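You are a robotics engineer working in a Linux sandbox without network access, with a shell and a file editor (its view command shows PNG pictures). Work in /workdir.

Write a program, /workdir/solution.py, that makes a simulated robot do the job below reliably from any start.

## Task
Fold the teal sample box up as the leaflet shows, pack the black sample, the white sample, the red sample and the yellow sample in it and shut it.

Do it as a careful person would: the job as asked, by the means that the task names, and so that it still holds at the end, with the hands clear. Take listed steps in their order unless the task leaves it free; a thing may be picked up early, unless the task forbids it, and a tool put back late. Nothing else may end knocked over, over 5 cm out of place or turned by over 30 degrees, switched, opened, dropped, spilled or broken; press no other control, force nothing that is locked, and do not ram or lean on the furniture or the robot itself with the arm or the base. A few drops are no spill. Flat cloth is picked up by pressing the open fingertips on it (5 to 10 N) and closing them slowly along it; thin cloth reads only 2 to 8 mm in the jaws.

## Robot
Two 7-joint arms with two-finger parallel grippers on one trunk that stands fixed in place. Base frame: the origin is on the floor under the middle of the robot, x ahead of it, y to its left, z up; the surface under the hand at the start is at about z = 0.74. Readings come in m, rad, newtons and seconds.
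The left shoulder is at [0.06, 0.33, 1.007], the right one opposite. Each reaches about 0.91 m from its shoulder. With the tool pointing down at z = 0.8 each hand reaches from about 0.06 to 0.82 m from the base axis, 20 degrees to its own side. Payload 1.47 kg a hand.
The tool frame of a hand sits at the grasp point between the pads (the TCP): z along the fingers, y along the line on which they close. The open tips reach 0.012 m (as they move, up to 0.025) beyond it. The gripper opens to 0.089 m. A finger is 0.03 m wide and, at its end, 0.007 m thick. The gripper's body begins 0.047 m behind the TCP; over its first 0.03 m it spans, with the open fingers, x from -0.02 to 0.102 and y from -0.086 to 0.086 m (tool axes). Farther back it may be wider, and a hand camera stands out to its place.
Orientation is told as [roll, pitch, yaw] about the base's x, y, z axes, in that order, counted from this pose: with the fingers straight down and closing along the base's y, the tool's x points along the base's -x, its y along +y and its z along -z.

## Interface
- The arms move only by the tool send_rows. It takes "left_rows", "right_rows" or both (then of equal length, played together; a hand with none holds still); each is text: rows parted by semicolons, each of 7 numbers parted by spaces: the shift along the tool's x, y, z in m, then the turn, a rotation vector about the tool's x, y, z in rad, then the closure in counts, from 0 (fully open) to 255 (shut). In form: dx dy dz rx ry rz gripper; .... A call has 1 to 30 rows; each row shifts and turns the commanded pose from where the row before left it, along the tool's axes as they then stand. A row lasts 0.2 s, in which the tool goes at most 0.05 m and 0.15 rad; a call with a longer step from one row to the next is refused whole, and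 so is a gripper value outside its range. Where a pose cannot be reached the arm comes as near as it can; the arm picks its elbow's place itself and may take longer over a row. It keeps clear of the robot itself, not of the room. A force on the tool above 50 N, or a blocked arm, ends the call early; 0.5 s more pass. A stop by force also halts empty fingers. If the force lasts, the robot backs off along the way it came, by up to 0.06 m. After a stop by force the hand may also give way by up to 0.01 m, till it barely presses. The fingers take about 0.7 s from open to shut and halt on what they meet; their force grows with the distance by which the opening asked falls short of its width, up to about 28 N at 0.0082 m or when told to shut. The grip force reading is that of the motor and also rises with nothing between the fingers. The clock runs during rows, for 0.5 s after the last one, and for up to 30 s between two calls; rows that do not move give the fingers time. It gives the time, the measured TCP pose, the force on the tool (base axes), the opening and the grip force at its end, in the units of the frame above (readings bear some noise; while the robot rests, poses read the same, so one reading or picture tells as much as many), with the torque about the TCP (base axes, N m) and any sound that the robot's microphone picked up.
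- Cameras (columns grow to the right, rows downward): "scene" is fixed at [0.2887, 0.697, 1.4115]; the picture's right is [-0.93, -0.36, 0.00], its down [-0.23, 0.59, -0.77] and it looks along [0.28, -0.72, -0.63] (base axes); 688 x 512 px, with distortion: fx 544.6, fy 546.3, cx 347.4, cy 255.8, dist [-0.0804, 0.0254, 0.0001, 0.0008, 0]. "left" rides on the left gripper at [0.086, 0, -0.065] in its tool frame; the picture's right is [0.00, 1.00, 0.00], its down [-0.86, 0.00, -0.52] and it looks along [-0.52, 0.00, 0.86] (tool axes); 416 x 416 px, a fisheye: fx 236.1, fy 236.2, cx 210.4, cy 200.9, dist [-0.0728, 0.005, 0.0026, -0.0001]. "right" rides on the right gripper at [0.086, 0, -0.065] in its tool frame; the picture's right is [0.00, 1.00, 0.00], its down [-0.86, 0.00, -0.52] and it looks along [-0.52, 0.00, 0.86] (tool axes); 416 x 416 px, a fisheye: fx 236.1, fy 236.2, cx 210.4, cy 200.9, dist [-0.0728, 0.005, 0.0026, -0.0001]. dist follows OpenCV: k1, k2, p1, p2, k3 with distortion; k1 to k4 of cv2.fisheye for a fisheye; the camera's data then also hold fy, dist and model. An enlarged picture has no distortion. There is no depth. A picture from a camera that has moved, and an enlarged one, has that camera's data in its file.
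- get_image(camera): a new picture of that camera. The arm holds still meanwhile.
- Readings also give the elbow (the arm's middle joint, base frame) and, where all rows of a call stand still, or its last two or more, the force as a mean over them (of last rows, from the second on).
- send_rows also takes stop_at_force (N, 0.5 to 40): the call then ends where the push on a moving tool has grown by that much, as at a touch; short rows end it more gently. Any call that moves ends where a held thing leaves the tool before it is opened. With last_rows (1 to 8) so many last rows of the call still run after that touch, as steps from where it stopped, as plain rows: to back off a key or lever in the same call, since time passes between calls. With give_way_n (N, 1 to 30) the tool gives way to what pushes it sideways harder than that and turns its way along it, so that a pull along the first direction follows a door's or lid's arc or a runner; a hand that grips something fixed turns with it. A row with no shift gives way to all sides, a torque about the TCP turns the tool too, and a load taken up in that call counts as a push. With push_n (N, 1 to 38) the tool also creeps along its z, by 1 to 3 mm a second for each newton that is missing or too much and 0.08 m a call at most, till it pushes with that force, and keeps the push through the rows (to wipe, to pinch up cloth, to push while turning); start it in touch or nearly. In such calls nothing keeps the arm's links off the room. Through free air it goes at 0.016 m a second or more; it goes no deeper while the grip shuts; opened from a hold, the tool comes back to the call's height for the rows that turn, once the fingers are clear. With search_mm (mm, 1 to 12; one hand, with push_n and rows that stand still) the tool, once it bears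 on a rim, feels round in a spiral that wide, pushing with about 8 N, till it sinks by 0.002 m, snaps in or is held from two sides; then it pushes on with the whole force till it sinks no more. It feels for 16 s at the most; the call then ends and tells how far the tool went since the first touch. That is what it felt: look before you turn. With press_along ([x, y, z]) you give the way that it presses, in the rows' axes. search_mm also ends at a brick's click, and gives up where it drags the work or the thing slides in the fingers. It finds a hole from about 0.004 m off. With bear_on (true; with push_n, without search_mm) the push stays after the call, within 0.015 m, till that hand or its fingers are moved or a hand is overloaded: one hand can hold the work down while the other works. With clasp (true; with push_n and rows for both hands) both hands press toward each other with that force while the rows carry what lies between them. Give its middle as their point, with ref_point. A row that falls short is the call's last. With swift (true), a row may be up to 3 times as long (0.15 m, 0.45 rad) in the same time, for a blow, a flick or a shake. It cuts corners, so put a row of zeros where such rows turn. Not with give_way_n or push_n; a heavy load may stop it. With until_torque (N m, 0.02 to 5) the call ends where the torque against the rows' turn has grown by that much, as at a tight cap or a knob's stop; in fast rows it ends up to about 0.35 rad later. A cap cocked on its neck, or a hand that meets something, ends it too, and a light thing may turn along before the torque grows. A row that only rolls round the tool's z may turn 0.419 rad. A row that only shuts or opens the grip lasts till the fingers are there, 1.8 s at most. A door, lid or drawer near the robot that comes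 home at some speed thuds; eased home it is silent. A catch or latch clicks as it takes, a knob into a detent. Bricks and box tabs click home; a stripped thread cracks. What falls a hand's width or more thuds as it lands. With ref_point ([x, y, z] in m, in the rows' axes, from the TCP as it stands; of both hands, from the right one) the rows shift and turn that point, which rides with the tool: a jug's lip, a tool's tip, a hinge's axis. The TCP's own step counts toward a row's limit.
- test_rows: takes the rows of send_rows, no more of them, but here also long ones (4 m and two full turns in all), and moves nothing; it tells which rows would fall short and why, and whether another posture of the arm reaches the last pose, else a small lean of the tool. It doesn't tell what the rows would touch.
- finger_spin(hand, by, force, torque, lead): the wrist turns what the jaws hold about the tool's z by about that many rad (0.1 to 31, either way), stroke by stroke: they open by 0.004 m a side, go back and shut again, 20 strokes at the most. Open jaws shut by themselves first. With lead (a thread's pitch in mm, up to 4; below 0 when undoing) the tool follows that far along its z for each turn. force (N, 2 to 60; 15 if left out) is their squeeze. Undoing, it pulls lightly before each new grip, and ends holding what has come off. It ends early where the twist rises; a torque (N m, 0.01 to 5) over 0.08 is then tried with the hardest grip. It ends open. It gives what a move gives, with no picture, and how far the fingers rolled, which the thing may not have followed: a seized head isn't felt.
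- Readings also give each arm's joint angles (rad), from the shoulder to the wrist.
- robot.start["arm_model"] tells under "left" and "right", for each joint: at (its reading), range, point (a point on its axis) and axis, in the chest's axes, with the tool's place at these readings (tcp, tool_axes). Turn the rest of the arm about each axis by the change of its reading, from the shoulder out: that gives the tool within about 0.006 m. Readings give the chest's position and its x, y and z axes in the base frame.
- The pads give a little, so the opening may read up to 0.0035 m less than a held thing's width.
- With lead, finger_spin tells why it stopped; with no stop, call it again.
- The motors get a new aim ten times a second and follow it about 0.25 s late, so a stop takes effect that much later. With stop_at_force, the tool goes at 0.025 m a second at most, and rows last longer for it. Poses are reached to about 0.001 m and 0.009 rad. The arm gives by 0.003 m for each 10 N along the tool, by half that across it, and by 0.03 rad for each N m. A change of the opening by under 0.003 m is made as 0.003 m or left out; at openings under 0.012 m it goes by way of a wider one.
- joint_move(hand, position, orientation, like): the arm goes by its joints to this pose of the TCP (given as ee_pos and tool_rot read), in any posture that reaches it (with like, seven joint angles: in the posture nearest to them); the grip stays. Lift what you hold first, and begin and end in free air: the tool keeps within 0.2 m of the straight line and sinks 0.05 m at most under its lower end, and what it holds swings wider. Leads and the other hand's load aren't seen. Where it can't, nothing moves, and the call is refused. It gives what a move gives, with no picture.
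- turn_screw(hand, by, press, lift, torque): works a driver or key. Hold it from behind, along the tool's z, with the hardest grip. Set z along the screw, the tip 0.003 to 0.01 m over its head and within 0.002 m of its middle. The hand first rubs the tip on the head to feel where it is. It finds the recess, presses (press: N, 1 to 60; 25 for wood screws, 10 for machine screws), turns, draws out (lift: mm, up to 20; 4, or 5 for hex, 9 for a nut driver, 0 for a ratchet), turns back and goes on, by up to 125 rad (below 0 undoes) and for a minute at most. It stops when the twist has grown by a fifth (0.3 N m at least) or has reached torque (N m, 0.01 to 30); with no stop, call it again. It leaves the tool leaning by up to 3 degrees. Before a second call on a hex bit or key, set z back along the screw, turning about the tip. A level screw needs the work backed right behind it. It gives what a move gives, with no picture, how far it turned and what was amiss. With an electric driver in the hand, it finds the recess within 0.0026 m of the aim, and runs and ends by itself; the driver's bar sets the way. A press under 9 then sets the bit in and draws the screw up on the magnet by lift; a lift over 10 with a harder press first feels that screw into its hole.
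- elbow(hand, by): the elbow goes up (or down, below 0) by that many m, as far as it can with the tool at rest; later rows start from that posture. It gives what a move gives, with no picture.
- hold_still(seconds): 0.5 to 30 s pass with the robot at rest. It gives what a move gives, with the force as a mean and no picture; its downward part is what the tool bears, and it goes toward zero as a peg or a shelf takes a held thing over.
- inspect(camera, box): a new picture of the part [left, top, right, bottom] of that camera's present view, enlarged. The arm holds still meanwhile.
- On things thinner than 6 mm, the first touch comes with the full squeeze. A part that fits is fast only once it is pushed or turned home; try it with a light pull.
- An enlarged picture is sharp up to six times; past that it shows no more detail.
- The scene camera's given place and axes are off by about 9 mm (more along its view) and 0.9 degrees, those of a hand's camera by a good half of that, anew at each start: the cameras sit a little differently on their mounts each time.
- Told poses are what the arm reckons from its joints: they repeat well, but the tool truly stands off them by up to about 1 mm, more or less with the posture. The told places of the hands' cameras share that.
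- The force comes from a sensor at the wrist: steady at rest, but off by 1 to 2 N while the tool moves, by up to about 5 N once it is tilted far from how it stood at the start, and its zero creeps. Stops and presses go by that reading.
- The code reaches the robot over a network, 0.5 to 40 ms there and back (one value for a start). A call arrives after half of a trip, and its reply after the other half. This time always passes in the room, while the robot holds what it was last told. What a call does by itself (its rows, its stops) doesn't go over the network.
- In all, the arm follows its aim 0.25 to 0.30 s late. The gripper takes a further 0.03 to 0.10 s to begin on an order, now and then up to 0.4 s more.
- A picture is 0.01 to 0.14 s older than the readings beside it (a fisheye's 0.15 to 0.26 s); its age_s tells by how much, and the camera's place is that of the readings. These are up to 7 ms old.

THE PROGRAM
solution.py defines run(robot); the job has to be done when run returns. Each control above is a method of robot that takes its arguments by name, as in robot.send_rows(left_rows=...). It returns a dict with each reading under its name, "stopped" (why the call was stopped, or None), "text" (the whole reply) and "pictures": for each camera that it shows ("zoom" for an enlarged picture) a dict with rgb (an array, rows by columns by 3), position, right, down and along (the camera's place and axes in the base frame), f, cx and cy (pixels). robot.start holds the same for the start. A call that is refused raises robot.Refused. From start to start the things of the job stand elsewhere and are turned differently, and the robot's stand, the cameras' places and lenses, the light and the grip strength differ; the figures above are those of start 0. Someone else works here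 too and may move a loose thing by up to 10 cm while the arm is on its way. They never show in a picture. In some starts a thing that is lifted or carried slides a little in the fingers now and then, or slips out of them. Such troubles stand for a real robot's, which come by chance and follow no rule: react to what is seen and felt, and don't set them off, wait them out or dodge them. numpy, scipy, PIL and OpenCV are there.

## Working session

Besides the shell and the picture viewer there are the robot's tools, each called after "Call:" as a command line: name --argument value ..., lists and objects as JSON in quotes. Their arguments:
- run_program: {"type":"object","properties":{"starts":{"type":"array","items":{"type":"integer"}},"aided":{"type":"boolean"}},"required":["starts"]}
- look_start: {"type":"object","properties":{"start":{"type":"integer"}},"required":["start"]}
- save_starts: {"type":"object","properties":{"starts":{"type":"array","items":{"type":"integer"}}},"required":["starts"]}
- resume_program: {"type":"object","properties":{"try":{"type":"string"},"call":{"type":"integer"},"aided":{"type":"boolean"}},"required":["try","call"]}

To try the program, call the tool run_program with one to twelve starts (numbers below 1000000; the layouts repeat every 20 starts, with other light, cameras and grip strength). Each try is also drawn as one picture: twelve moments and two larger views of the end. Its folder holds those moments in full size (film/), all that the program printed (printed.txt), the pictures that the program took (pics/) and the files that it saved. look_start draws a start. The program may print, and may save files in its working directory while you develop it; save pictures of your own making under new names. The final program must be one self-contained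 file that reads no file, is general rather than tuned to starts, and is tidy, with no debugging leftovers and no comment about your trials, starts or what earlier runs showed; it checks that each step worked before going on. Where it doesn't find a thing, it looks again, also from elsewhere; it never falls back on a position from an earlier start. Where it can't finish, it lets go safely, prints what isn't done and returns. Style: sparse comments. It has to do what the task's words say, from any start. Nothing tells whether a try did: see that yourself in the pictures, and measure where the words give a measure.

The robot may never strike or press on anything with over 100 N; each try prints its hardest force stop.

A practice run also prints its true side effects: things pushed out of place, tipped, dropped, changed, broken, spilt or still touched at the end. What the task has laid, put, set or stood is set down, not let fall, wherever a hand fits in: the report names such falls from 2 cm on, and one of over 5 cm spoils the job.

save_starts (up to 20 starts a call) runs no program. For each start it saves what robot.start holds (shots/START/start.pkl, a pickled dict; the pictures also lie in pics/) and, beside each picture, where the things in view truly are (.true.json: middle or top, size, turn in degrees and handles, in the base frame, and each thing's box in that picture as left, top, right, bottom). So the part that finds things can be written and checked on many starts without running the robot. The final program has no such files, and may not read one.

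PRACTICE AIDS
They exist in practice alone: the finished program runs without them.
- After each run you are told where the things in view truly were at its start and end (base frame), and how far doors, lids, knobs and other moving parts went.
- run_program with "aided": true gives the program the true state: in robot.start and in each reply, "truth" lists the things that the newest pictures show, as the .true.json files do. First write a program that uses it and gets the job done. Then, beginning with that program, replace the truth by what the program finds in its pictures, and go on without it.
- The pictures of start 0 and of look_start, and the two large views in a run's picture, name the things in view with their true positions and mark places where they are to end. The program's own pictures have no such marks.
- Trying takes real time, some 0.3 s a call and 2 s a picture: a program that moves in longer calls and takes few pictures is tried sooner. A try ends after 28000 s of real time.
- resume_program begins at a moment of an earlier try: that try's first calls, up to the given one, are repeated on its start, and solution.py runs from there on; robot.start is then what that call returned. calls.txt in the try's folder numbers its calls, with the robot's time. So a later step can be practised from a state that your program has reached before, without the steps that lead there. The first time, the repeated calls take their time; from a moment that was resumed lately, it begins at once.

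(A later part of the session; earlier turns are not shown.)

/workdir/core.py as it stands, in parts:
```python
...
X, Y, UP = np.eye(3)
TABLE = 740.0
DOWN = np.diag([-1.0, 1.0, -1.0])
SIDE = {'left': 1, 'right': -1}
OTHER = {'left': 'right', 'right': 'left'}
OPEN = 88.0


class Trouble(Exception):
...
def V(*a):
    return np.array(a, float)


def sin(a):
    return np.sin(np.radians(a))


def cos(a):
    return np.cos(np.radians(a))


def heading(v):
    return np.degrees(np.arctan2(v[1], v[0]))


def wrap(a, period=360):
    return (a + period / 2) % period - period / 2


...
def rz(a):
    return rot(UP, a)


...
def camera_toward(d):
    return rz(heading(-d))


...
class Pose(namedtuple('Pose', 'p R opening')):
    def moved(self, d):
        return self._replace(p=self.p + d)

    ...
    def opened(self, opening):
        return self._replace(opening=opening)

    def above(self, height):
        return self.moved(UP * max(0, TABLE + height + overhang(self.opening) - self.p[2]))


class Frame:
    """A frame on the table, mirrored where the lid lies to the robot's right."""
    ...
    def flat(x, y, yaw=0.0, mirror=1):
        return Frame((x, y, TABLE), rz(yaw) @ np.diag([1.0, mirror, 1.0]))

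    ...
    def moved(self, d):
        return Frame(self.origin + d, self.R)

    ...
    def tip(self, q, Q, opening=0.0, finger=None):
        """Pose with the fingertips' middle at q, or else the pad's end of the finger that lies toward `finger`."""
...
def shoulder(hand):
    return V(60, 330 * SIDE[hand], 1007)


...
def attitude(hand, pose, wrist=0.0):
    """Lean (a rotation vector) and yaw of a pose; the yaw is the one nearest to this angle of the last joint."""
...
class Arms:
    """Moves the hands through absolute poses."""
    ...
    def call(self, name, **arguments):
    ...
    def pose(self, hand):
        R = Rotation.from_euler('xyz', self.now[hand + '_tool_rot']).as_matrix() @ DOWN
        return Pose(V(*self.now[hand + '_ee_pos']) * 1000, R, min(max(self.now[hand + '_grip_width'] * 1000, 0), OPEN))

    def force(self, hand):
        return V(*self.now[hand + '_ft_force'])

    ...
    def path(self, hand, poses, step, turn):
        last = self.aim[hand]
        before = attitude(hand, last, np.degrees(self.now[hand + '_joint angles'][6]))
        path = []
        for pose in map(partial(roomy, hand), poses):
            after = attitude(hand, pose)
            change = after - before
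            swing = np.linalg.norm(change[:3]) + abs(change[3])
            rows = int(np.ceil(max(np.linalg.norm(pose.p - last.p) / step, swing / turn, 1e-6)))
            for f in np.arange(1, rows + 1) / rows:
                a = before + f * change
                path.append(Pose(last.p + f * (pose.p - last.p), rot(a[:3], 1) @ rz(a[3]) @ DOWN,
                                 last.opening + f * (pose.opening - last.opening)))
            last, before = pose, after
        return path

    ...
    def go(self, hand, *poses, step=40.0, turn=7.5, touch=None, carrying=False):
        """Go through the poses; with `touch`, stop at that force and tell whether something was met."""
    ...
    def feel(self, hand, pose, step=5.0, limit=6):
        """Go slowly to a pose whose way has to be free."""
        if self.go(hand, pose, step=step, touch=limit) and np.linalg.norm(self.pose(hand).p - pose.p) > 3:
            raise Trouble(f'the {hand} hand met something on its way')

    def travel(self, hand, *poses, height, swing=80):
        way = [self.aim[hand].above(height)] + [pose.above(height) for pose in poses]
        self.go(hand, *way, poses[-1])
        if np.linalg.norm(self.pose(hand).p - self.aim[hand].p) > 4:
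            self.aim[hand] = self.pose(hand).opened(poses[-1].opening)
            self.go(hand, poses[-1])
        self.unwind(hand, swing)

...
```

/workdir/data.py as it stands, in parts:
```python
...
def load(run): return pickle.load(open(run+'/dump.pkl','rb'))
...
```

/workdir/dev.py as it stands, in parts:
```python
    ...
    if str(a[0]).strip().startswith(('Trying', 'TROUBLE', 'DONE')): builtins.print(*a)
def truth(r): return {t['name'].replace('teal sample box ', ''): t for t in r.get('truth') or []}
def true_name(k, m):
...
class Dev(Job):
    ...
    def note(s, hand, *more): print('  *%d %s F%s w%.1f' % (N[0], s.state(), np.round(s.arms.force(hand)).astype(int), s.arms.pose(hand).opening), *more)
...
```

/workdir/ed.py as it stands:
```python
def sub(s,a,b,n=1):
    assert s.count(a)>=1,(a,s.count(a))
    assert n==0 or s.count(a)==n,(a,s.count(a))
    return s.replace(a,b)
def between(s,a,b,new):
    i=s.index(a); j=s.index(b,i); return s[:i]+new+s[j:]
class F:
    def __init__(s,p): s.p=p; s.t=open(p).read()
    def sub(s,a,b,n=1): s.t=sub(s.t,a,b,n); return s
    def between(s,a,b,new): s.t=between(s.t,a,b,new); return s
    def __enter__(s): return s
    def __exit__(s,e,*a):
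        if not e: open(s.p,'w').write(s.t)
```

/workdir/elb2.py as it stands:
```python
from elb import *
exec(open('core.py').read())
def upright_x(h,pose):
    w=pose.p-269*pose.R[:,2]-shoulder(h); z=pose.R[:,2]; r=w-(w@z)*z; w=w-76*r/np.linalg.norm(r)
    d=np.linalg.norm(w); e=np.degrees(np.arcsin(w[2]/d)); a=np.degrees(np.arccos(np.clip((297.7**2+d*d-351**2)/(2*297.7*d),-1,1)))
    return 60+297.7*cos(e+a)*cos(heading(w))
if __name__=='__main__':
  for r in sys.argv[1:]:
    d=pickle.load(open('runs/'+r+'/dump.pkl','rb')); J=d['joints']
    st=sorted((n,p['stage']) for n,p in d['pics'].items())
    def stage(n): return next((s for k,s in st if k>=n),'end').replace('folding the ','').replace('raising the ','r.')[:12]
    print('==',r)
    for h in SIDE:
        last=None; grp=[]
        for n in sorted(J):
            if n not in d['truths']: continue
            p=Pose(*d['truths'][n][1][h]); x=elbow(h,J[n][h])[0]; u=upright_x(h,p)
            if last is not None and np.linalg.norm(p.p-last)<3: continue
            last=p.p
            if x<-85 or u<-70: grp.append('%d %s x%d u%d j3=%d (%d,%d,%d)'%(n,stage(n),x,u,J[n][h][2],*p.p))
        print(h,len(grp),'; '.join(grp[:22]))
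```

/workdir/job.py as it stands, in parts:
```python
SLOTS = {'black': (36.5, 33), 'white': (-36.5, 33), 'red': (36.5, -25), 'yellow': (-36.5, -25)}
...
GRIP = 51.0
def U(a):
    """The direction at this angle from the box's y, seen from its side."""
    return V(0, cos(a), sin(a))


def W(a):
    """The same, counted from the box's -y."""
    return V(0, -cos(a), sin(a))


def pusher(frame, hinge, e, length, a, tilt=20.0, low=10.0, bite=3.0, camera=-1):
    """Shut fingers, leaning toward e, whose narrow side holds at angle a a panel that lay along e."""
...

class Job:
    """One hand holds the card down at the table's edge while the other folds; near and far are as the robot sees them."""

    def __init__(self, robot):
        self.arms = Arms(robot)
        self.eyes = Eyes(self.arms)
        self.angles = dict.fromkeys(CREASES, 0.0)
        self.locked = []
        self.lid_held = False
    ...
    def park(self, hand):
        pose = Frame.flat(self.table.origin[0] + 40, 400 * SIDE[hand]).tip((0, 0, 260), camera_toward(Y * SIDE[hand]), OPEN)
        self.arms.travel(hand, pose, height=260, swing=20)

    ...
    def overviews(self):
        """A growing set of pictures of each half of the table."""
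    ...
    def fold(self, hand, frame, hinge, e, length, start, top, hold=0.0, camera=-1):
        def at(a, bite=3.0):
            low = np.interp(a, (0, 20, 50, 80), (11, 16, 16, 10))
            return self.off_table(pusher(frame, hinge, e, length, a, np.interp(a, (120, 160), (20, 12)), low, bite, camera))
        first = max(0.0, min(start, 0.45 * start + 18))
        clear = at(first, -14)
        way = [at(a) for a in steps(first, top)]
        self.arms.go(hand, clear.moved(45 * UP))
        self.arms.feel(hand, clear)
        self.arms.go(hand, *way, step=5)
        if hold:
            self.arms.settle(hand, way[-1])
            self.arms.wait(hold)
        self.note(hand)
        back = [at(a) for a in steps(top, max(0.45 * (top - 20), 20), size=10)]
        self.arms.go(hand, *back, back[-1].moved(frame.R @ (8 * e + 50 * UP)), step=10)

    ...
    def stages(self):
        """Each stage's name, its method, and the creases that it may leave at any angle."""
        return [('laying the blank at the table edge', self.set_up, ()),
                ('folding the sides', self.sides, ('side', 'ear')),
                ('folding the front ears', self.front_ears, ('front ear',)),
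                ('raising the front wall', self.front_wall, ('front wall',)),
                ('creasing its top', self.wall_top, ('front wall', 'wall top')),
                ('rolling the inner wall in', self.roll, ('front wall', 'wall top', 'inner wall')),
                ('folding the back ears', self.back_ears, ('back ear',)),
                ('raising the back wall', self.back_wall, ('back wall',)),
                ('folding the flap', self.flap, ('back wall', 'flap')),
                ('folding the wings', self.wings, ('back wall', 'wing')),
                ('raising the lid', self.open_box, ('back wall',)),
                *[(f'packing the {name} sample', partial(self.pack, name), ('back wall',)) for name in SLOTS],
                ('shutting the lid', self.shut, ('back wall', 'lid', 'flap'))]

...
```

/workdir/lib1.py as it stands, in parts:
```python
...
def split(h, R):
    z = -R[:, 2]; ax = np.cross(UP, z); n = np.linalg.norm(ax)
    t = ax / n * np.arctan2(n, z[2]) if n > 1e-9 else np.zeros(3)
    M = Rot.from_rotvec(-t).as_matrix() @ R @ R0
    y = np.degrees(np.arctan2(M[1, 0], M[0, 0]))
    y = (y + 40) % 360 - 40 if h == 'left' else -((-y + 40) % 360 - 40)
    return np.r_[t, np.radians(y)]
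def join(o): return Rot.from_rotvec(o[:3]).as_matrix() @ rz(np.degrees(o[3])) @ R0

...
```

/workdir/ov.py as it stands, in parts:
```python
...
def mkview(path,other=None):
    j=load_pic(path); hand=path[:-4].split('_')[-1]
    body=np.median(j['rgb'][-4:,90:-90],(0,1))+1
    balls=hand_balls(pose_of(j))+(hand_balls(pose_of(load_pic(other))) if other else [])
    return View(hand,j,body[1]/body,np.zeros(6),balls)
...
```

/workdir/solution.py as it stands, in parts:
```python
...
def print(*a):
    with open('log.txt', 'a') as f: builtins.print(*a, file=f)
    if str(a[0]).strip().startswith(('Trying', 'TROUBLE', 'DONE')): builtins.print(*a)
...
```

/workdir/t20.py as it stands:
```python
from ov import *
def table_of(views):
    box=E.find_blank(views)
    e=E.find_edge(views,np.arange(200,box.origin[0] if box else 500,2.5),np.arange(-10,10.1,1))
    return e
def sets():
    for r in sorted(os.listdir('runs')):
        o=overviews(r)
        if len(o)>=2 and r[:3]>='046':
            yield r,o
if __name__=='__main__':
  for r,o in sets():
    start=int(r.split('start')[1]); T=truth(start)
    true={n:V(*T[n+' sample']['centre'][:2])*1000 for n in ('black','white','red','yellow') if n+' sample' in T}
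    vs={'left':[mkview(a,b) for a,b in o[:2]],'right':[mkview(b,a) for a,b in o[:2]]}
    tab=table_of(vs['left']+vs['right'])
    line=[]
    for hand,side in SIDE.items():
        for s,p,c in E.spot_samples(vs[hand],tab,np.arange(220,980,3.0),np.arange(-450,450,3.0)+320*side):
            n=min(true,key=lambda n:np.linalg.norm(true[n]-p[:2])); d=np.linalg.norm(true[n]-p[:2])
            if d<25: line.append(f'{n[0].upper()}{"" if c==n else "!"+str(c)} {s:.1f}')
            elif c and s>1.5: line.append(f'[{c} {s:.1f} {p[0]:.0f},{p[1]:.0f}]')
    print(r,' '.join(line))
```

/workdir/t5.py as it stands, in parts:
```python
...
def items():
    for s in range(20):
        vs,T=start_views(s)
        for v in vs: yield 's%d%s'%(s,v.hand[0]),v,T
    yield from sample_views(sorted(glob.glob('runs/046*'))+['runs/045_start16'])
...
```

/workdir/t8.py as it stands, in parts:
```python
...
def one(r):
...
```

```bash
cd /workdir && cp final_v3.py solution.py && cat > ik.py <<'E'
import pickle,numpy as np
exec(open('core.py').read())
S0=pickle.load(open('shots/0/start.pkl','rb')); AM=S0['arm_model']
if __name__=='__main__':
    print({k:(v if not isinstance(v,(list,dict)) or k!='joints' else None) for k,v in AM['left'].items()})
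    for j in AM['left']['joints']: print(j)
    print([j['axis'] for j in AM['right']['joints']])
E
python3 ik.py
```

```text
{'at': [0.55728, -0.11764, -0.04695, 1.95302, -0.00559, 1.30638, -2.62899], 'range': [[-3.05433, 3.05433], [-2.02458, 2.05949], [-3.05433, 3.05433], [-0.05236, 3.15905], [-3.05433, 3.05433], [-1.65806, 3.10669], [-3.05433, 3.05433]], 'point': [[0.06, 0.33, 0.0], [0.06, 0.33, 0.0], [0.0308, 0.3482, 0.291], [0.0763, 0.3227, 0.2971], [0.3823, 0.1511, 0.2823], [0.3823, 0.1511, 0.2823], [0.4486, 0.1139, 0.1853]], 'axis': [[0.0, 0.0, -1.0], [0.529, 0.8487, 0.0], [0.0996, -0.0621, -0.9931], [0.4889, 0.8723, -0.0055], [-0.8413, 0.4731, 0.2616], [0.4902, 0.8716, -0.0001], [0.0002, 0.0, 1.0]], 'slides': [False, False, False, False, False, False, False], 'tcp': [0.4485, 0.1139, 0.0355], 'tool_axes': [[-1.0, -0.0003, 0.0002], [-0.0003, 1.0, 0.0], [-0.0002, 0.0, -1.0]]}Traceback (most recent call last):
  File "/workdir/ik.py", line 6, in <module>
    for j in AM['left']['joints']: print(j)
             ~~~~~~~~~~^^^^^^^^^^
KeyError: 'joints'
```

```bash
cd /workdir && cat > ik.py <<'E'
import pickle,numpy as np
exec(open('core.py').read())
S0=pickle.load(open('shots/0/start.pkl','rb')); AM=S0['arm_model']
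def rod(a,t):
    K=np.array([[0,-a[2],a[1]],[a[2],0,-a[0]],[-a[1],a[0],0]]); return np.eye(3)+np.sin(t)*K+(1-np.cos(t))*K@K
M={h:dict(at=np.array(m['at']),pt=np.array(m['point'])+[0,0,1.007],ax=np.array(m['axis'])/np.linalg.norm(m['axis'],axis=1)[:,None],tcp=np.array(m['tcp'])+[0,0,1.007],R=np.array(m['tool_axes']).T,rng=np.array(m['range'])) for h,m in AM.items()}
def fk(h,q):
    m=M[h]; R=np.eye(3); t=np.zeros(3); P=[];A=[]
    for k in range(7):
        P.append(R@m['pt'][k]+t); A.append(R@m['ax'][k]); Rk=rod(m['ax'][k],q[k]-m['at'][k]); t=t+R@(m['pt'][k]-Rk@m['pt'][k]); R=R@Rk
    return R@m['tcp']+t,R@m['R'],np.array(P),np.array(A)
def solve(h,q,pose,W=np.ones(7),bias=None,it=8):
    for i in range(it):
        p,R,P,A=fk(h,q); e=np.r_[pose.p/1000-p,Rotation.from_matrix(pose.R@R.T).as_rotvec()]
        if i and np.abs(e).max()<1e-4: break
        J=np.r_[np.cross(A,p-P).T,A.T]; Ji=W[:,None]*J.T@np.linalg.inv(J*W@J.T+1e-6*np.eye(6)); dq=Ji@e
        if bias is not None and i==0: dq+=(np.eye(7)-Ji@J)@bias(q)
        q=np.clip(q+dq*min(1,.3/np.abs(dq).max()),*M[h]['rng'].T)
    return q
def follow(h,q,path,**k):
    out=[]
    for p in path: q=solve(h,q,p,**k); out.append(q)
    return out
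def mkpath(h,q,poses,step=20,turn=3.75):
    A=Arms.__new__(Arms); p,R,_,_=fk(h,q); A.aim={h:Pose(p*1000,R,0)}; A.now={h+'_joint angles':q}
    return A.path(h,poses,step,turn)
if __name__=='__main__':
    B=Frame.flat(433.8,-128.6,4.0); hov=B.tip((-110,295,125),camera_toward(X))
    q=np.radians([7,9,13,120,-3,51,-156]); p,R,_,_=fk('left',q); print(p); a=B.R@Y*90
    q=follow('left',q,mkpath('left',q,[Pose(p*1000,R,0).moved(a),hov.moved(a),hov]))[-1]; print(np.round(np.degrees(q)),'real [-5 -36 40 156 27 57 18]')
    src=open('job.py').read(); exec(src[src.index('def U('):src.index('class Job')])
    low=pusher(B,V(-82,230,1.5),-X,41,0,20,11,-14,-1)
    for q0,real in (([-5,-36,40,156,27,57,18],'-1 -25 70 168 15 15 58 / 14 3 36 160 -74 18 125'),([8,-31,27,156,17,53,25],'-1 -24 69 168 13 16 60 / 8 2 41 161 -72 19 124')):
        q=np.radians(q0); q=follow('left',q,mkpath('left',q,[low.moved(45*UP)]))[-1]; q2=follow('left',q,mkpath('left',q,[low],3))[-1]; print(np.round(np.degrees(q)),np.round(np.degrees(q2)),real)
E
python3 ik.py
```

```text
[0.52128129 0.16699292 0.88797649]
[ -6. -37.  41. 156.  28.  57.  16.] real [-5 -36 40 156 27 57 18]
[ -6. -30.  80. 167.  36.  18.  43.] [-34. -23. 108. 166.  33.   3.  48.] -1 -25 70 168 15 15 58 / 14 3 36 160 -74 18 125
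[ -0. -24.  68. 168.  12.  14.  60.] [-34. -20. 101. 168.   4.   2.  68.] -1 -24 69 168 13 16 60 / 8 2 41 161 -72 19 124
```

```bash
cd /workdir && cat > dry.py <<'E'
"""offline dry run of the whole job with a least-motion IK: elbow envelope per stage"""
import sys,json,glob,os,builtins
from ik import *
import ik
exec(''.join(l for p in (os.environ.get('CORE','core.py'),'card.py','sight.py',os.environ.get('JOB','job.py')) for l in open(p) if 'self.note(' not in l))
def truth(start):
    T={}
    for f in glob.glob(f'shots/{start}/pics/*.true.json'):
        for t in (lambda d:d if isinstance(d,list) else d.get('things',d))(json.load(open(f))): T[t['name']]=t
    return T
EDGE={12:250,6:300,11:300,14:300,16:300}
class Bot:
    Refused=KeyError
    def __init__(s,start):
        S=pickle.load(open(f'shots/{start}/start.pkl','rb')); s.q={h:np.array(S[h+'_joint angles']) for h in SIDE}; s.w=dict.fromkeys(SIDE,OPEN); s.rec=[]; s.stage=''; s.n=0; s.moves=[]
        s.cmd={h:(lambda f:Pose(f[0]*1000,f[1],0))(fk(h,s.q[h])) for h in SIDE}; s.start=s.reply()
    def reply(s):
        r={'stopped':None,'text':''}; s.n+=1
        for h in SIDE:
            c=s.cmd[h]; r.update({h+'_ee_pos':(c.p/1000).tolist(),h+'_tool_rot':Rotation.from_matrix(c.R@DOWN).as_euler('xyz').tolist(),h+'_ft_force':[0,0,0],h+'_grip_width':(60 if abs(s.w[h]-GRIP)<.4 and s.stage.startswith('pack') else s.w[h])/1000,h+'_joint angles':s.q[h].tolist(),h+'_elbow':fk(h,s.q[h])[2][3].tolist()})
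        return r
    def log(s,h):
        p,R,P,_=fk(h,s.q[h]); s.rec.append((s.stage,h,P[3]*1000,np.degrees(s.q[h]),p*1000,np.linalg.norm(p*1000-s.cmd[h].p),s.n))
    def send_rows(s,**k):
        for h in SIDE:
            for row in k.get(h+'_rows','').split(';'):
                if not row: continue
                v=np.array(row.split(),float); c=s.cmd[h]; s.w[h]=max(88.9-.351*v[6],0); n=2 if np.linalg.norm(v[:3])>.02 or np.linalg.norm(v[3:6])>.07 else 1
                for f in np.arange(1,n+1)/n:
                    s.cmd[h]=Pose(c.p+c.R@v[:3]*1000*f,c.R@Rotation.from_rotvec(v[3:6]*f).as_matrix(),0); s.q[h]=solve(h,s.q[h],s.cmd[h])
                s.log(h)
        return s.reply()
    def hold_still(s,seconds): return s.reply()
    def joint_move(s,hand,position,orientation,like):
        old=s.q[hand]; s.q[hand]=solve(hand,np.array(like),s.cmd[hand],it=40); dev=max(np.linalg.norm(fk(hand,old+f*(s.q[hand]-old))[0]*1000-s.cmd[hand].p) for f in (.25,.5,.75))
        s.moves.append((s.stage,hand,np.round(np.degrees(old)[:3]).astype(int),np.round(np.degrees(s.q[hand])[:3]).astype(int),int(dev),int(s.cmd[hand].p[2]-TABLE))); s.log(hand); return s.reply()
class DArms(Arms):
    def press(s,hand,pose,n): s.feel(hand,pose); return 0
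    def keep_pressing(s,*a): pass
    def settle(s,*a): pass
    def rub(s,hand,pose,r): s.go(hand,pose,step=8)
class DEyes:
    mount={h:np.zeros(6) for h in SIDE}
    def __init__(s,job,start):
        s.job=job; T=s.T=truth(start); b=T['teal sample box']; yaw=b['yaw']; s.box=Frame.flat(b['centre'][0]*1000,b['centre'][1]*1000,wrap(yaw,180),1 if cos(yaw)>0 else -1)
        s.edge=EDGES[start]
    def view(s,h): return type('V',(),dict(hand=h,mounted=lambda *a:None))()
    def find_blank(s,v): return s.box
    def find_edge(s,*a): return Frame.flat(s.edge,0)
    def calibrate(s,v,box,a): return box
    def sample(s,n): t=s.T[n+' sample']; return Frame(V(*t['centre'])*1000+9*UP,rz(t['yaw']))
    def find_sample(s,v,n,*a): return s.sample(n)
    def lying_sample(s,*a): return None
class Dry(Job):
    def look(s,*a,**k): pass
    def spot_samples(s,v): return {n:Frame(s.eyes.sample(n).origin,np.eye(3)) for n in SLOTS},set(SLOTS)
EDGES=json.load(open('edges.json')); EDGES={int(k):v for k,v in EDGES.items()}
def dry(start):
    bot=Bot(start); job=Dry(bot); job.arms=DArms(bot); job.arms.clicks=2; job.eyes=DEyes(job,start)
    for name,stage,_ in job.stages():
        bot.stage=name.replace('folding the ','').replace('raising the ','r.').replace('packing the ','pack ')[:11]
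        try: stage()
        except Trouble as e: builtins.print(start,name,e); break
    return bot.rec,bot.moves,bot.n
def show(start):
    rec,moves,n=dry(start); f=lambda r:'%s %s'%(r[1][0],r[0])
    rec=[r for r in rec if r[6]>3]
    a=min(rec,key=lambda r:r[2][0]); b=max(rec,key=lambda r:abs(r[2][1])); c=max(rec,key=lambda r:r[3][2]); d=min(rec,key=lambda r:r[3][2]); e=max(rec,key=lambda r:r[5])
    back={}
    for r in rec:
        if r[2][0]<-85: back[f(r)]=min(back.get(f(r),0),int(r[2][0]))
    return '%2d e%d n%d jm%d dev%d | x%d | y%d %s | j3 %d %s, %d %s | miss%d | %s'%(start,EDGES[start],n,len(moves),max([m[4] for m in moves if m[5]<200]+[0]),a[2][0],abs(b[2][1]),f(b),c[3][2],f(c),d[3][2],f(d),e[5],' '.join('%s:%d'%kv for kv in back.items()))
if __name__=='__main__':
    from multiprocessing import Pool
    with Pool(2) as P:
        for o in P.imap(show,[int(a) for a in sys.argv[1:]] or range(20)): print(o)
E
python3 - <<'E'
import sys; sys.path.insert(0,'/workdir')
import os; os.chdir('/workdir')
from t20 import *
ed={}
for r in sorted(os.listdir('runs'),reverse=True):
    k=int(r.split('start')[1])%20 if 'start' in r else None
    if k is None or k in ed: continue
    o=overviews(r)
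    if len(o)>=2:
        t=table_of([mkview(a,b) for a,b in o[:2]]+[mkview(b,a) for a,b in o[:2]])
        if t: ed[k]=int(round(t.origin[0]/50)*50)
print(sorted(ed.items()))
ed.setdefault(19,350); json.dump(ed,open('edges.json','w'))
E
```

```text
[(0, 350), (1, 400), (2, 350), (3, 400), (4, 400), (5, 400), (6, 350), (7, 400), (8, 400), (9, 400), (10, 350), (11, 300), (12, 250), (13, 400), (14, 300), (15, 350), (16, 300), (17, 300), (18, 400)]
```

```bash
cd /workdir && time python3 dry.py 2>&1 | tail -30
```

```text
 0 e350 n339 jm8 dev0 | x-179 | y445 l r.back wall | j3 118 l sides, -81 l r.back wall | miss0 | r sides:-134 r front ears:-149 l r.back wall:-92 l wings:-179 l r.lid:-151
 1 e400 n326 jm5 dev0 | x-151 | y408 l pack white  | j3 127 l back ears, -30 r r.lid | miss0 | l wings:-151 l r.lid:-85
 2 e350 n329 jm6 dev0 | x-179 | y457 l r.back wall | j3 128 l sides, -114 l r.back wall | miss0 | r sides:-109 r front ears:-108 l r.back wall:-93 l wings:-179 l r.lid:-152
 3 e400 n333 jm7 dev0 | x-151 | y433 l pack white  | j3 136 r laying the , -33 l laying the  | miss0 | r sides:-88 l wings:-151 l r.lid:-85
 4 e400 n332 jm6 dev0 | x-151 | y398 l pack white  | j3 126 l back ears, -35 r laying the  | miss0 | r sides:-99 l wings:-151 l r.lid:-87
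 5 e400 n326 jm4 dev0 | x-156 | y402 l pack white  | j3 116 l wings, -28 l r.back wall | miss0 | r sides:-122 r front ears:-103 l wings:-156 l r.lid:-87
 6 e350 n344 jm9 dev0 | x-179 | y461 l front ears | j3 133 l front ears, -135 l rolling the | miss0 | l sides:-159 l front ears:-170 r r.back wall:-93 r wings:-179 r r.lid:-151
 7 e400 n329 jm6 dev0 | x-152 | y410 l pack white  | j3 116 l wings, -41 r laying the  | miss0 | r sides:-90 l wings:-152 l r.lid:-90
 8 e400 n326 jm4 dev0 | x-176 | y417 r front ears | j3 104 l wings, -24 r pack red sa | miss0 | r sides:-172 r front ears:-131 l wings:-176 l r.lid:-99
 9 e400 n331 jm5 dev0 | x-151 | y385 l pack white  | j3 117 r wings, -26 l pack black  | miss0 | l sides:-95 r wings:-151 r r.lid:-85
10 e350 n334 jm6 dev0 | x-166 | y443 l r.back wall | j3 107 l wings, -62 l r.back wall | miss0 | r sides:-149 r front ears:-157 l wings:-166 l r.lid:-145
11 e300 n388 jm5 dev0 | x-138 | y548 l r.lid | j3 87 r sides, -111 l r.lid | miss0 | r laying the :-90 l laying the :-86 l sides:-92 r sides:-134 r front ears:-126 r r.front wal:-138 l r.front wal:-85 l r.back wall:-136 r r.back wall:-88 l flap:-135 l wings:-135 l r.lid:-117 r r.lid:-88
12 e250 n423 jm9 dev0 | x-168 | y576 l r.lid | j3 84 l wings, -117 l r.lid | miss0 | l laying the :-128 r laying the :-134 l sides:-133 r sides:-161 r front ears:-138 l r.front wal:-139 r r.front wal:-143 l creasing it:-138 r creasing it:-133 l r.back wall:-141 r r.back wall:-139 l flap:-131 l wings:-168 r wings:-121 l r.lid:-149 r r.lid:-139 l pack black :-118 l pack white :-120 r pack red sa:-126 r pack yellow:-134 r shutting th:-119 l shutting th:-126
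13 e400 n336 jm7 dev0 | x-152 | y418 l pack white  | j3 134 r laying the , -54 l laying the  | miss0 | r sides:-96 l wings:-152 l r.lid:-90
14 e300 n401 jm8 dev0 | x-139 | y548 l r.lid | j3 112 l back ears, -111 l r.lid | miss0 | r laying the :-91 l sides:-92 r sides:-134 r front ears:-122 r r.front wal:-139 l back ears:-97 l r.back wall:-139 r r.back wall:-88 l flap:-136 l wings:-135 l r.lid:-117 r r.lid:-87 r pack yellow:-85
15 e350 n337 jm7 dev0 | x-179 | y445 l r.back wall | j3 126 l sides, -81 l r.back wall | miss0 | r sides:-134 r front ears:-149 l r.back wall:-92 l wings:-179 l r.lid:-151
16 e300 n387 jm5 dev0 | x-139 | y548 l r.lid | j3 112 l back ears, -111 l r.lid | miss0 | r laying the :-89 l sides:-92 r sides:-134 r front ears:-122 r r.front wal:-139 l back ears:-97 l r.back wall:-139 r r.back wall:-88 l flap:-136 l wings:-135 l r.lid:-117 r r.lid:-87
17 e300 n394 jm6 dev0 | x-139 | y546 l r.lid | j3 126 l back ears, -108 l r.back wall | miss0 | r laying the :-90 l sides:-92 r sides:-137 r front ears:-133 r r.front wal:-137 l back ears:-107 r r.back wall:-89 l r.back wall:-126 l flap:-131 l wings:-139 l r.lid:-123 r r.lid:-89
18 e400 n332 jm6 dev0 | x-152 | y419 l pack white  | j3 116 l wings, -38 r laying the  | miss0 | r sides:-97 l wings:-152 l r.lid:-90
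19 e350 n336 jm7 dev0 | x-179 | y445 l r.back wall | j3 105 l wings, -81 l r.back wall | miss0 | r sides:-134 r front ears:-149 l r.back wall:-92 l wings:-179 l r.lid:-151
real	0m33.656s
user	1m5.860s
sys	0m0.103s
```

```bash
cd /workdir && cp core.py /tmp/core_v3.py && cp job.py /tmp/job_v3.py && cp sight.py /tmp/sight_v3.py && grep -n "travel(" job.py | cut -c1-190 && python3 - <<'E'
from ed import *
with F('core.py') as f:
    f.between('''    def travel(self''','''    def settle(''','''    def travel(self, hand, *poses, height):
        """Go through the poses at this height or more, then down to the last one."""
        for way in ([self.aim[hand].above(min(height, 125))], [pose.above(height) for pose in (self.aim[hand], *poses)]):
            self.go(hand, *way)
            self.mind_elbow(hand)
        self.go(hand, poses[-1])
        if np.linalg.norm(self.pose(hand).p - self.aim[hand].p) > 4:
            self.aim[hand] = self.pose(hand).opened(poses[-1].opening)
            self.go(hand, poses[-1])

    def mind_elbow(self, hand):
        """In free air, swing the elbow a little outward, so that it does not stray behind the robot as the arm folds."""
        pose, joints = self.aim[hand], np.degrees(self.now[hand + '_joint angles'])
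        if LO < joints[2] < HI or pose.p[2] < TABLE + 100:
            return
        bearing = SIDE[hand] * heading(pose.p - shoulder(hand))
        like = np.radians([-MID - bearing, -10, MID, joints[3], 0, 60, SIDE[hand] * attitude(hand, pose)[3] - 180 - bearing])
        with suppress(Trouble):
            self.call('joint_move', hand=hand, position=self.now[hand + '_ee_pos'], orientation=self.now[hand + '_tool_rot'], like=like.tolist())
            self.aim[hand] = self.pose(hand).opened(pose.opening)
        self.go(hand, pose)

''')
    f.sub('''OPEN = 88.0
''','''OPEN = 88.0
import os; LO, MID, HI = map(float, os.environ.get('BAND', '-70 -30 0').split())
''')
with F('job.py') as f:
    f.sub('''        pose = Frame.flat(self.table.origin[0] + 40, 400 * SIDE[hand]).tip((0, 0, 260), camera_toward(Y * SIDE[hand]), OPEN)
        self.arms.travel(hand, pose, height=260, swing=20)''','''        pose = Frame.flat(440, 400 * SIDE[hand]).tip((0, 0, 260), camera_toward(Y * SIDE[hand]), OPEN)
        self.arms.travel(hand, pose, height=260)''')
E
for b in "-70 -30 0" "-75 -40 -15"; do echo "BAND $b"; BAND="$b" python3 dry.py 7 8 2 6 11 12 9 17; done
```

```text
96:        self.arms.travel(hand, *way, height=min(height, 125))
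100:        self.arms.travel(hand, pose, height=260, swing=20)
110:        self.arms.travel(hand, pose.moved(35 * UP).above(70), height=90)
172:                    self.arms.travel(hand, Pose(V(x, y * side, TABLE + 340), camera_toward(Y * side) @ DOWN, OPEN), height=280)
221:            self.arms.travel(hand, within_reach(hand, self.box.tip(middle + 230 * UP, camera_toward(X), OPEN)), height=150)
252:                self.arms.travel(hand, self.box.tip((x, y, height), camera_toward(camera), OPEN), height=150)
325:        self.arms.travel(self.lid_hand, self.box.tip((0, 90, 125), camera_toward(Y), OPEN), height=125)
508:            self.arms.travel(hand, self.box.tip((0, 200, 250), camera_toward(X)), height=250)
516:        self.arms.travel(hand, self.box.tip((0, 200, 250), camera_toward(X)), height=250)
556:        self.arms.travel(self.lid_hand, self.box.tip((0, 200, 250), camera_toward(X)), height=250)
593:            self.arms.travel(hand, within_reach(hand, pose), height=200 * far)
667:        self.arms.travel(hand, self.box.tip((0, -190, 200), camera_toward(-Y)), height=170)
681:        self.arms.travel(lid_hand, behind(start).moved(self.box.R @ (55 * Y)), height=240)
699:        self.arms.travel(hand, self.box.tip((0, -20, 170 if self.angles['lid'] < 25 else 250), camera_toward(-Y)), height=250)
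724:                self.arms.travel(hand, taken.moved(25 * UP), height=230)
739:            self.arms.travel(self.front_hand, self.box.tip((0, 20, 260), camera_toward(X), OPEN), height=260)
BAND -70 -30 0
 7 e400 n515 jm11 dev83 | x-65 | y562 l r.lid | j3 53 r sides, -144 r rolling the | miss0 | 
 8 e400 n524 jm13 dev135 | x-81 | y558 l r.back wall | j3 26 l wings, -139 r rolling the | miss0 | 
 2 e350 n525 jm16 dev129 | x-134 | y577 l r.back wall | j3 22 l laying the , -120 r rolling the | miss0 | r sides:-118 l wings:-134
 6 e350 n531 jm15 dev103 | x-133 | y575 l rolling the | j3 22 l laying the , -124 l pack black  | miss0 | l sides:-120 r wings:-133
11 e300 n625 jm11 dev66 | x-116 | y626 l r.back wall | j3 38 r sides, -129 l r.lid | miss0 | r sides:-88 r r.front wal:-116 l r.back wall:-113 l flap:-93 l wings:-111
12 e250 n678 jm18 dev171 | x-131 | y627 l r.lid | j3 13 l wings, -133 r r.back wall | miss66 | r r.front wal:-91 r r.back wall:-111 l r.back wall:-103 l flap:-87 l wings:-131 l shutting th:-87
 9 e400 n526 jm13 dev196 | x-62 | y569 r r.back wall | j3 98 l sides, -144 l rolling the | miss0 | 
17 e300 n632 jm12 dev88 | x-116 | y623 l r.lid | j3 78 r sides, -129 l r.lid | miss0 | r sides:-100 r r.front wal:-116 l r.back wall:-98 l flap:-94 l wings:-111
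BAND -75 -40 -15
 7 e400 n527 jm17 dev177 | x-63 | y557 r rolling the | j3 0 l wings, -134 r rolling the | miss0 | 
 8 e400 n534 jm18 dev162 | x-81 | y570 r rolling the | j3 12 r sides, -138 l shutting th | miss9 | 
 2 e350 n525 jm16 dev119 | x-129 | y627 l r.back wall | j3 9 l wings, -123 l r.lid | miss0 | r sides:-110 l wings:-129
 6 e350 n537 jm18 dev108 | x-129 | y627 r r.back wall | j3 9 r wings, -130 r shutting th | miss0 | l sides:-112 r wings:-129
11 e300 n633 jm15 dev86 | x-117 | y627 l r.back wall | j3 0 l wings, -129 l r.lid | miss0 | r r.front wal:-106 l r.back wall:-117 l wings:-105
12 e250 n686 jm22 dev156 | x-119 | y627 l r.back wall | j3 3 l laying the , -131 l r.lid | miss1 | l r.back wall:-115 l wings:-119 l shutting th:-87
 9 e400 n536 jm18 dev146 | x-61 | y555 l rolling the | j3 1 l laying the , -134 l rolling the | miss0 | 
17 e300 n640 jm16 dev86 | x-124 | y626 l r.lid | j3 0 l wings, -129 l r.back wall | miss0 | r r.front wal:-107 l r.back wall:-124 l wings:-105
```

```bash
cd /workdir && cp /tmp/core_v3.py core.py && cp /tmp/job_v3.py job.py && cat > tr.py <<'E'
from dry import *
from elb2 import upright_x
start=int(sys.argv[1]); lim=float(sys.argv[2]); rec,moves,n=dry(start)
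calls={}
for r in rec: calls.setdefault((r[6],r[1]),[]).append(r)
for h in SIDE:
    ks=[k for k in sorted(calls) if k[1]==h]; bad={i for i,k in enumerate(ks) if min(r[2][0] for r in calls[k])<lim or max(abs(r[2][1]) for r in calls[k])>560}
    for i,k in enumerate(ks):
        if i in bad or i+1 in bad:
            R=calls[k]; r=R[-1]; p,Rm,_,_=fk(h,np.radians(r[3]))
            print('%s%s %d %-11s rows%2d tcp%s q%s x%d min%d u%d y%d'%('*' if i in bad else ' ',h[0],k[0],r[0],len(R),np.round(r[4]).astype(int).tolist(),np.round(r[3][:6]).astype(int).tolist(),r[2][0],min(x[2][0] for x in R),upright_x(h,Pose(p*1000,Rm,0)),abs(r[2][1])))
E
python3 tr.py 0 -85; echo; python3 tr.py 8 -85
```

```text
 l 160 r.back wall rows29 tcp[322, 195, 917] q[33, -42, -32, 165, 25, 49] x-60 min-60 u-55 y442
*l 161 r.back wall rows22 tcp[377, 83, 1014] q[13, -16, 23, 124, 6, 71] x23 min-92 u40 y317
 l 206 wings       rows 6 tcp[487, 178, 889] q[17, 3, 2, 128, 0, 50] x121 min121 u112 y308
*l 207 wings       rows30 tcp[267, 238, 889] q[-3, -53, 28, 168, 24, 65] x-146 min-151 u-115 y295
*l 208 wings       rows 3 tcp[267, 178, 889] q[0, -47, 36, 162, 29, 62] x-126 min-137 u-64 y299
*l 209 wings       rows 4 tcp[222, 112, 792] q[12, -40, 76, 173, 51, 24] x-126 min-145 u33 y317
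*l 210 wings       rows 9 tcp[222, 112, 747] q[-14, -24, 103, 172, 52, 4] x-51 min-119 u57 y249
 l 212 wings       rows 1 tcp[309, 113, 776] q[-29, -20, 86, 163, 38, 15] x2 min2 u59 y237
*l 214 wings       rows17 tcp[250, 113, 831] q[10, -48, 66, 171, 46, 34] x-147 min-147 u13 y318
*l 215 wings       rows 6 tcp[267, 178, 889] q[1, -47, 36, 162, 29, 62] x-125 min-179 u-64 y301
*l 220 r.lid       rows20 tcp[377, 123, 889] q[12, -12, 21, 143, 6, 49] x43 min-151 u46 y314
 l 226 r.lid       rows23 tcp[317, 164, 891] q[19, -32, -8, 166, 48, 48] x-44 min-44 u-48 y374
*l 227 r.lid       rows23 tcp[377, 83, 1014] q[-11, -20, 43, 124, 14, 72] x1 min-102 u40 y282
 r 61 sides       rows 6 tcp[487, -161, 889] q[37, 4, -15, 126, 1, 50] x124 min124 u117 y299
*r 62 sides       rows30 tcp[267, -189, 889] q[14, -43, 21, 164, 17, 58] x-105 min-134 u-74 y351
*r 63 sides       rows 2 tcp[267, -159, 889] q[15, -39, 25, 162, 18, 56] x-88 min-88 u-48 y347
*r 64 sides       rows 4 tcp[210, -94, 792] q[18, -31, 65, 173, 24, 19] x-78 min-96 u43 y325
 r 67 sides       rows 3 tcp[309, -95, 783] q[-21, -13, 73, 163, 6, 13] x30 min9 u61 y265
*r 69 sides       rows17 tcp[240, -94, 836] q[20, -38, 54, 170, 23, 29] x-100 min-100 u25 y342
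*r 70 sides       rows 6 tcp[267, -159, 889] q[16, -39, 24, 162, 18, 56] x-87 min-132 u-48 y349
*r 71 front ears  rows21 tcp[377, -155, 885] q[-16, -19, 44, 145, 18, 50] x10 min-133 u32 y277
*r 72 front ears  rows 5 tcp[210, -182, 825] q[13, -52, 42, 176, 40, 55] x-149 min-149 u-71 y343
*r 73 front ears  rows10 tcp[211, -182, 780] q[9, -36, 50, 176, 44, 40] x-87 min-145 u-27 y313

 l 202 wings       rows 6 tcp[539, 108, 889] q[-25, 26, 56, 109, -25, 58] x218 min218 u170 y355
*l 203 wings       rows30 tcp[319, 168, 889] q[-32, -53, 60, 152, 47, 70] x-100 min-100 u-21 y174
*l 204 wings       rows 3 tcp[319, 108, 889] q[-33, -52, 67, 146, 50, 70] x-95 min-99 u17 y171
*l 205 wings       rows 4 tcp[273, 44, 792] q[-18, -64, 94, 154, 76, 46] x-176 min-176 u64 y198
*l 206 wings       rows 9 tcp[273, 44, 747] q[-24, -65, 105, 152, 86, 41] x-168 min-175 u86 y175
*l 207 wings       rows30 tcp[359, 43, 779] q[-45, -61, 98, 142, 78, 50] x-87 min-165 u103 y108
 l 208 wings       rows 1 tcp[361, 43, 776] q[-47, -61, 99, 141, 77, 51] x-80 min-80 u107 y105
*l 210 wings       rows17 tcp[301, 43, 831] q[-21, -65, 86, 151, 70, 50] x-166 min-166 u53 y185
*l 211 wings       rows 6 tcp[319, 108, 889] q[-33, -51, 67, 146, 50, 70] x-94 min-172 u17 y173
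*l 216 r.lid       rows21 tcp[429, 53, 889] q[-69, -16, 103, 125, 20, 53] x74 min-99 u110 y224
 r 57 sides       rows 6 tcp[539, -229, 889] q[1, 9, 11, 120, -2, 52] x156 min156 u146 y317
*r 58 sides       rows30 tcp[319, -261, 889] q[-14, -41, 29, 161, 22, 58] x-85 min-85 u-75 y266
 r 59 sides       rows 2 tcp[319, -231, 889] q[-12, -39, 33, 160, 24, 57] x-82 min-82 u-60 y270
*r 60 sides       rows 4 tcp[263, -164, 793] q[4, -37, 67, 175, 43, 24] x-101 min-114 u3 y292
*r 61 sides       rows10 tcp[263, -164, 748] q[-21, -20, 91, 175, 37, 5] x-16 min-94 u48 y244
 r 63 sides       rows 3 tcp[360, -165, 783] q[-35, -14, 76, 164, 26, 10] x43 min24 u55 y255
*r 65 sides       rows17 tcp[291, -166, 836] q[6, -45, 55, 175, 43, 29] x-129 min-129 u-36 y308
*r 66 sides       rows 6 tcp[319, -231, 889] q[-11, -39, 32, 160, 24, 57] x-81 min-172 u-60 y274
 r 67 front ears  rows21 tcp[429, -225, 885] q[-43, -18, 58, 141, 20, 50] x42 min-84 u50 y253
*r 68 front ears  rows 5 tcp[262, -254, 825] q[-13, -51, 44, 175, 42, 55] x-131 min-131 u-104 y247
*r 69 front ears  rows10 tcp[263, -254, 780] q[-16, -36, 53, 176, 47, 40] x-68 min-126 u-52 y248
```

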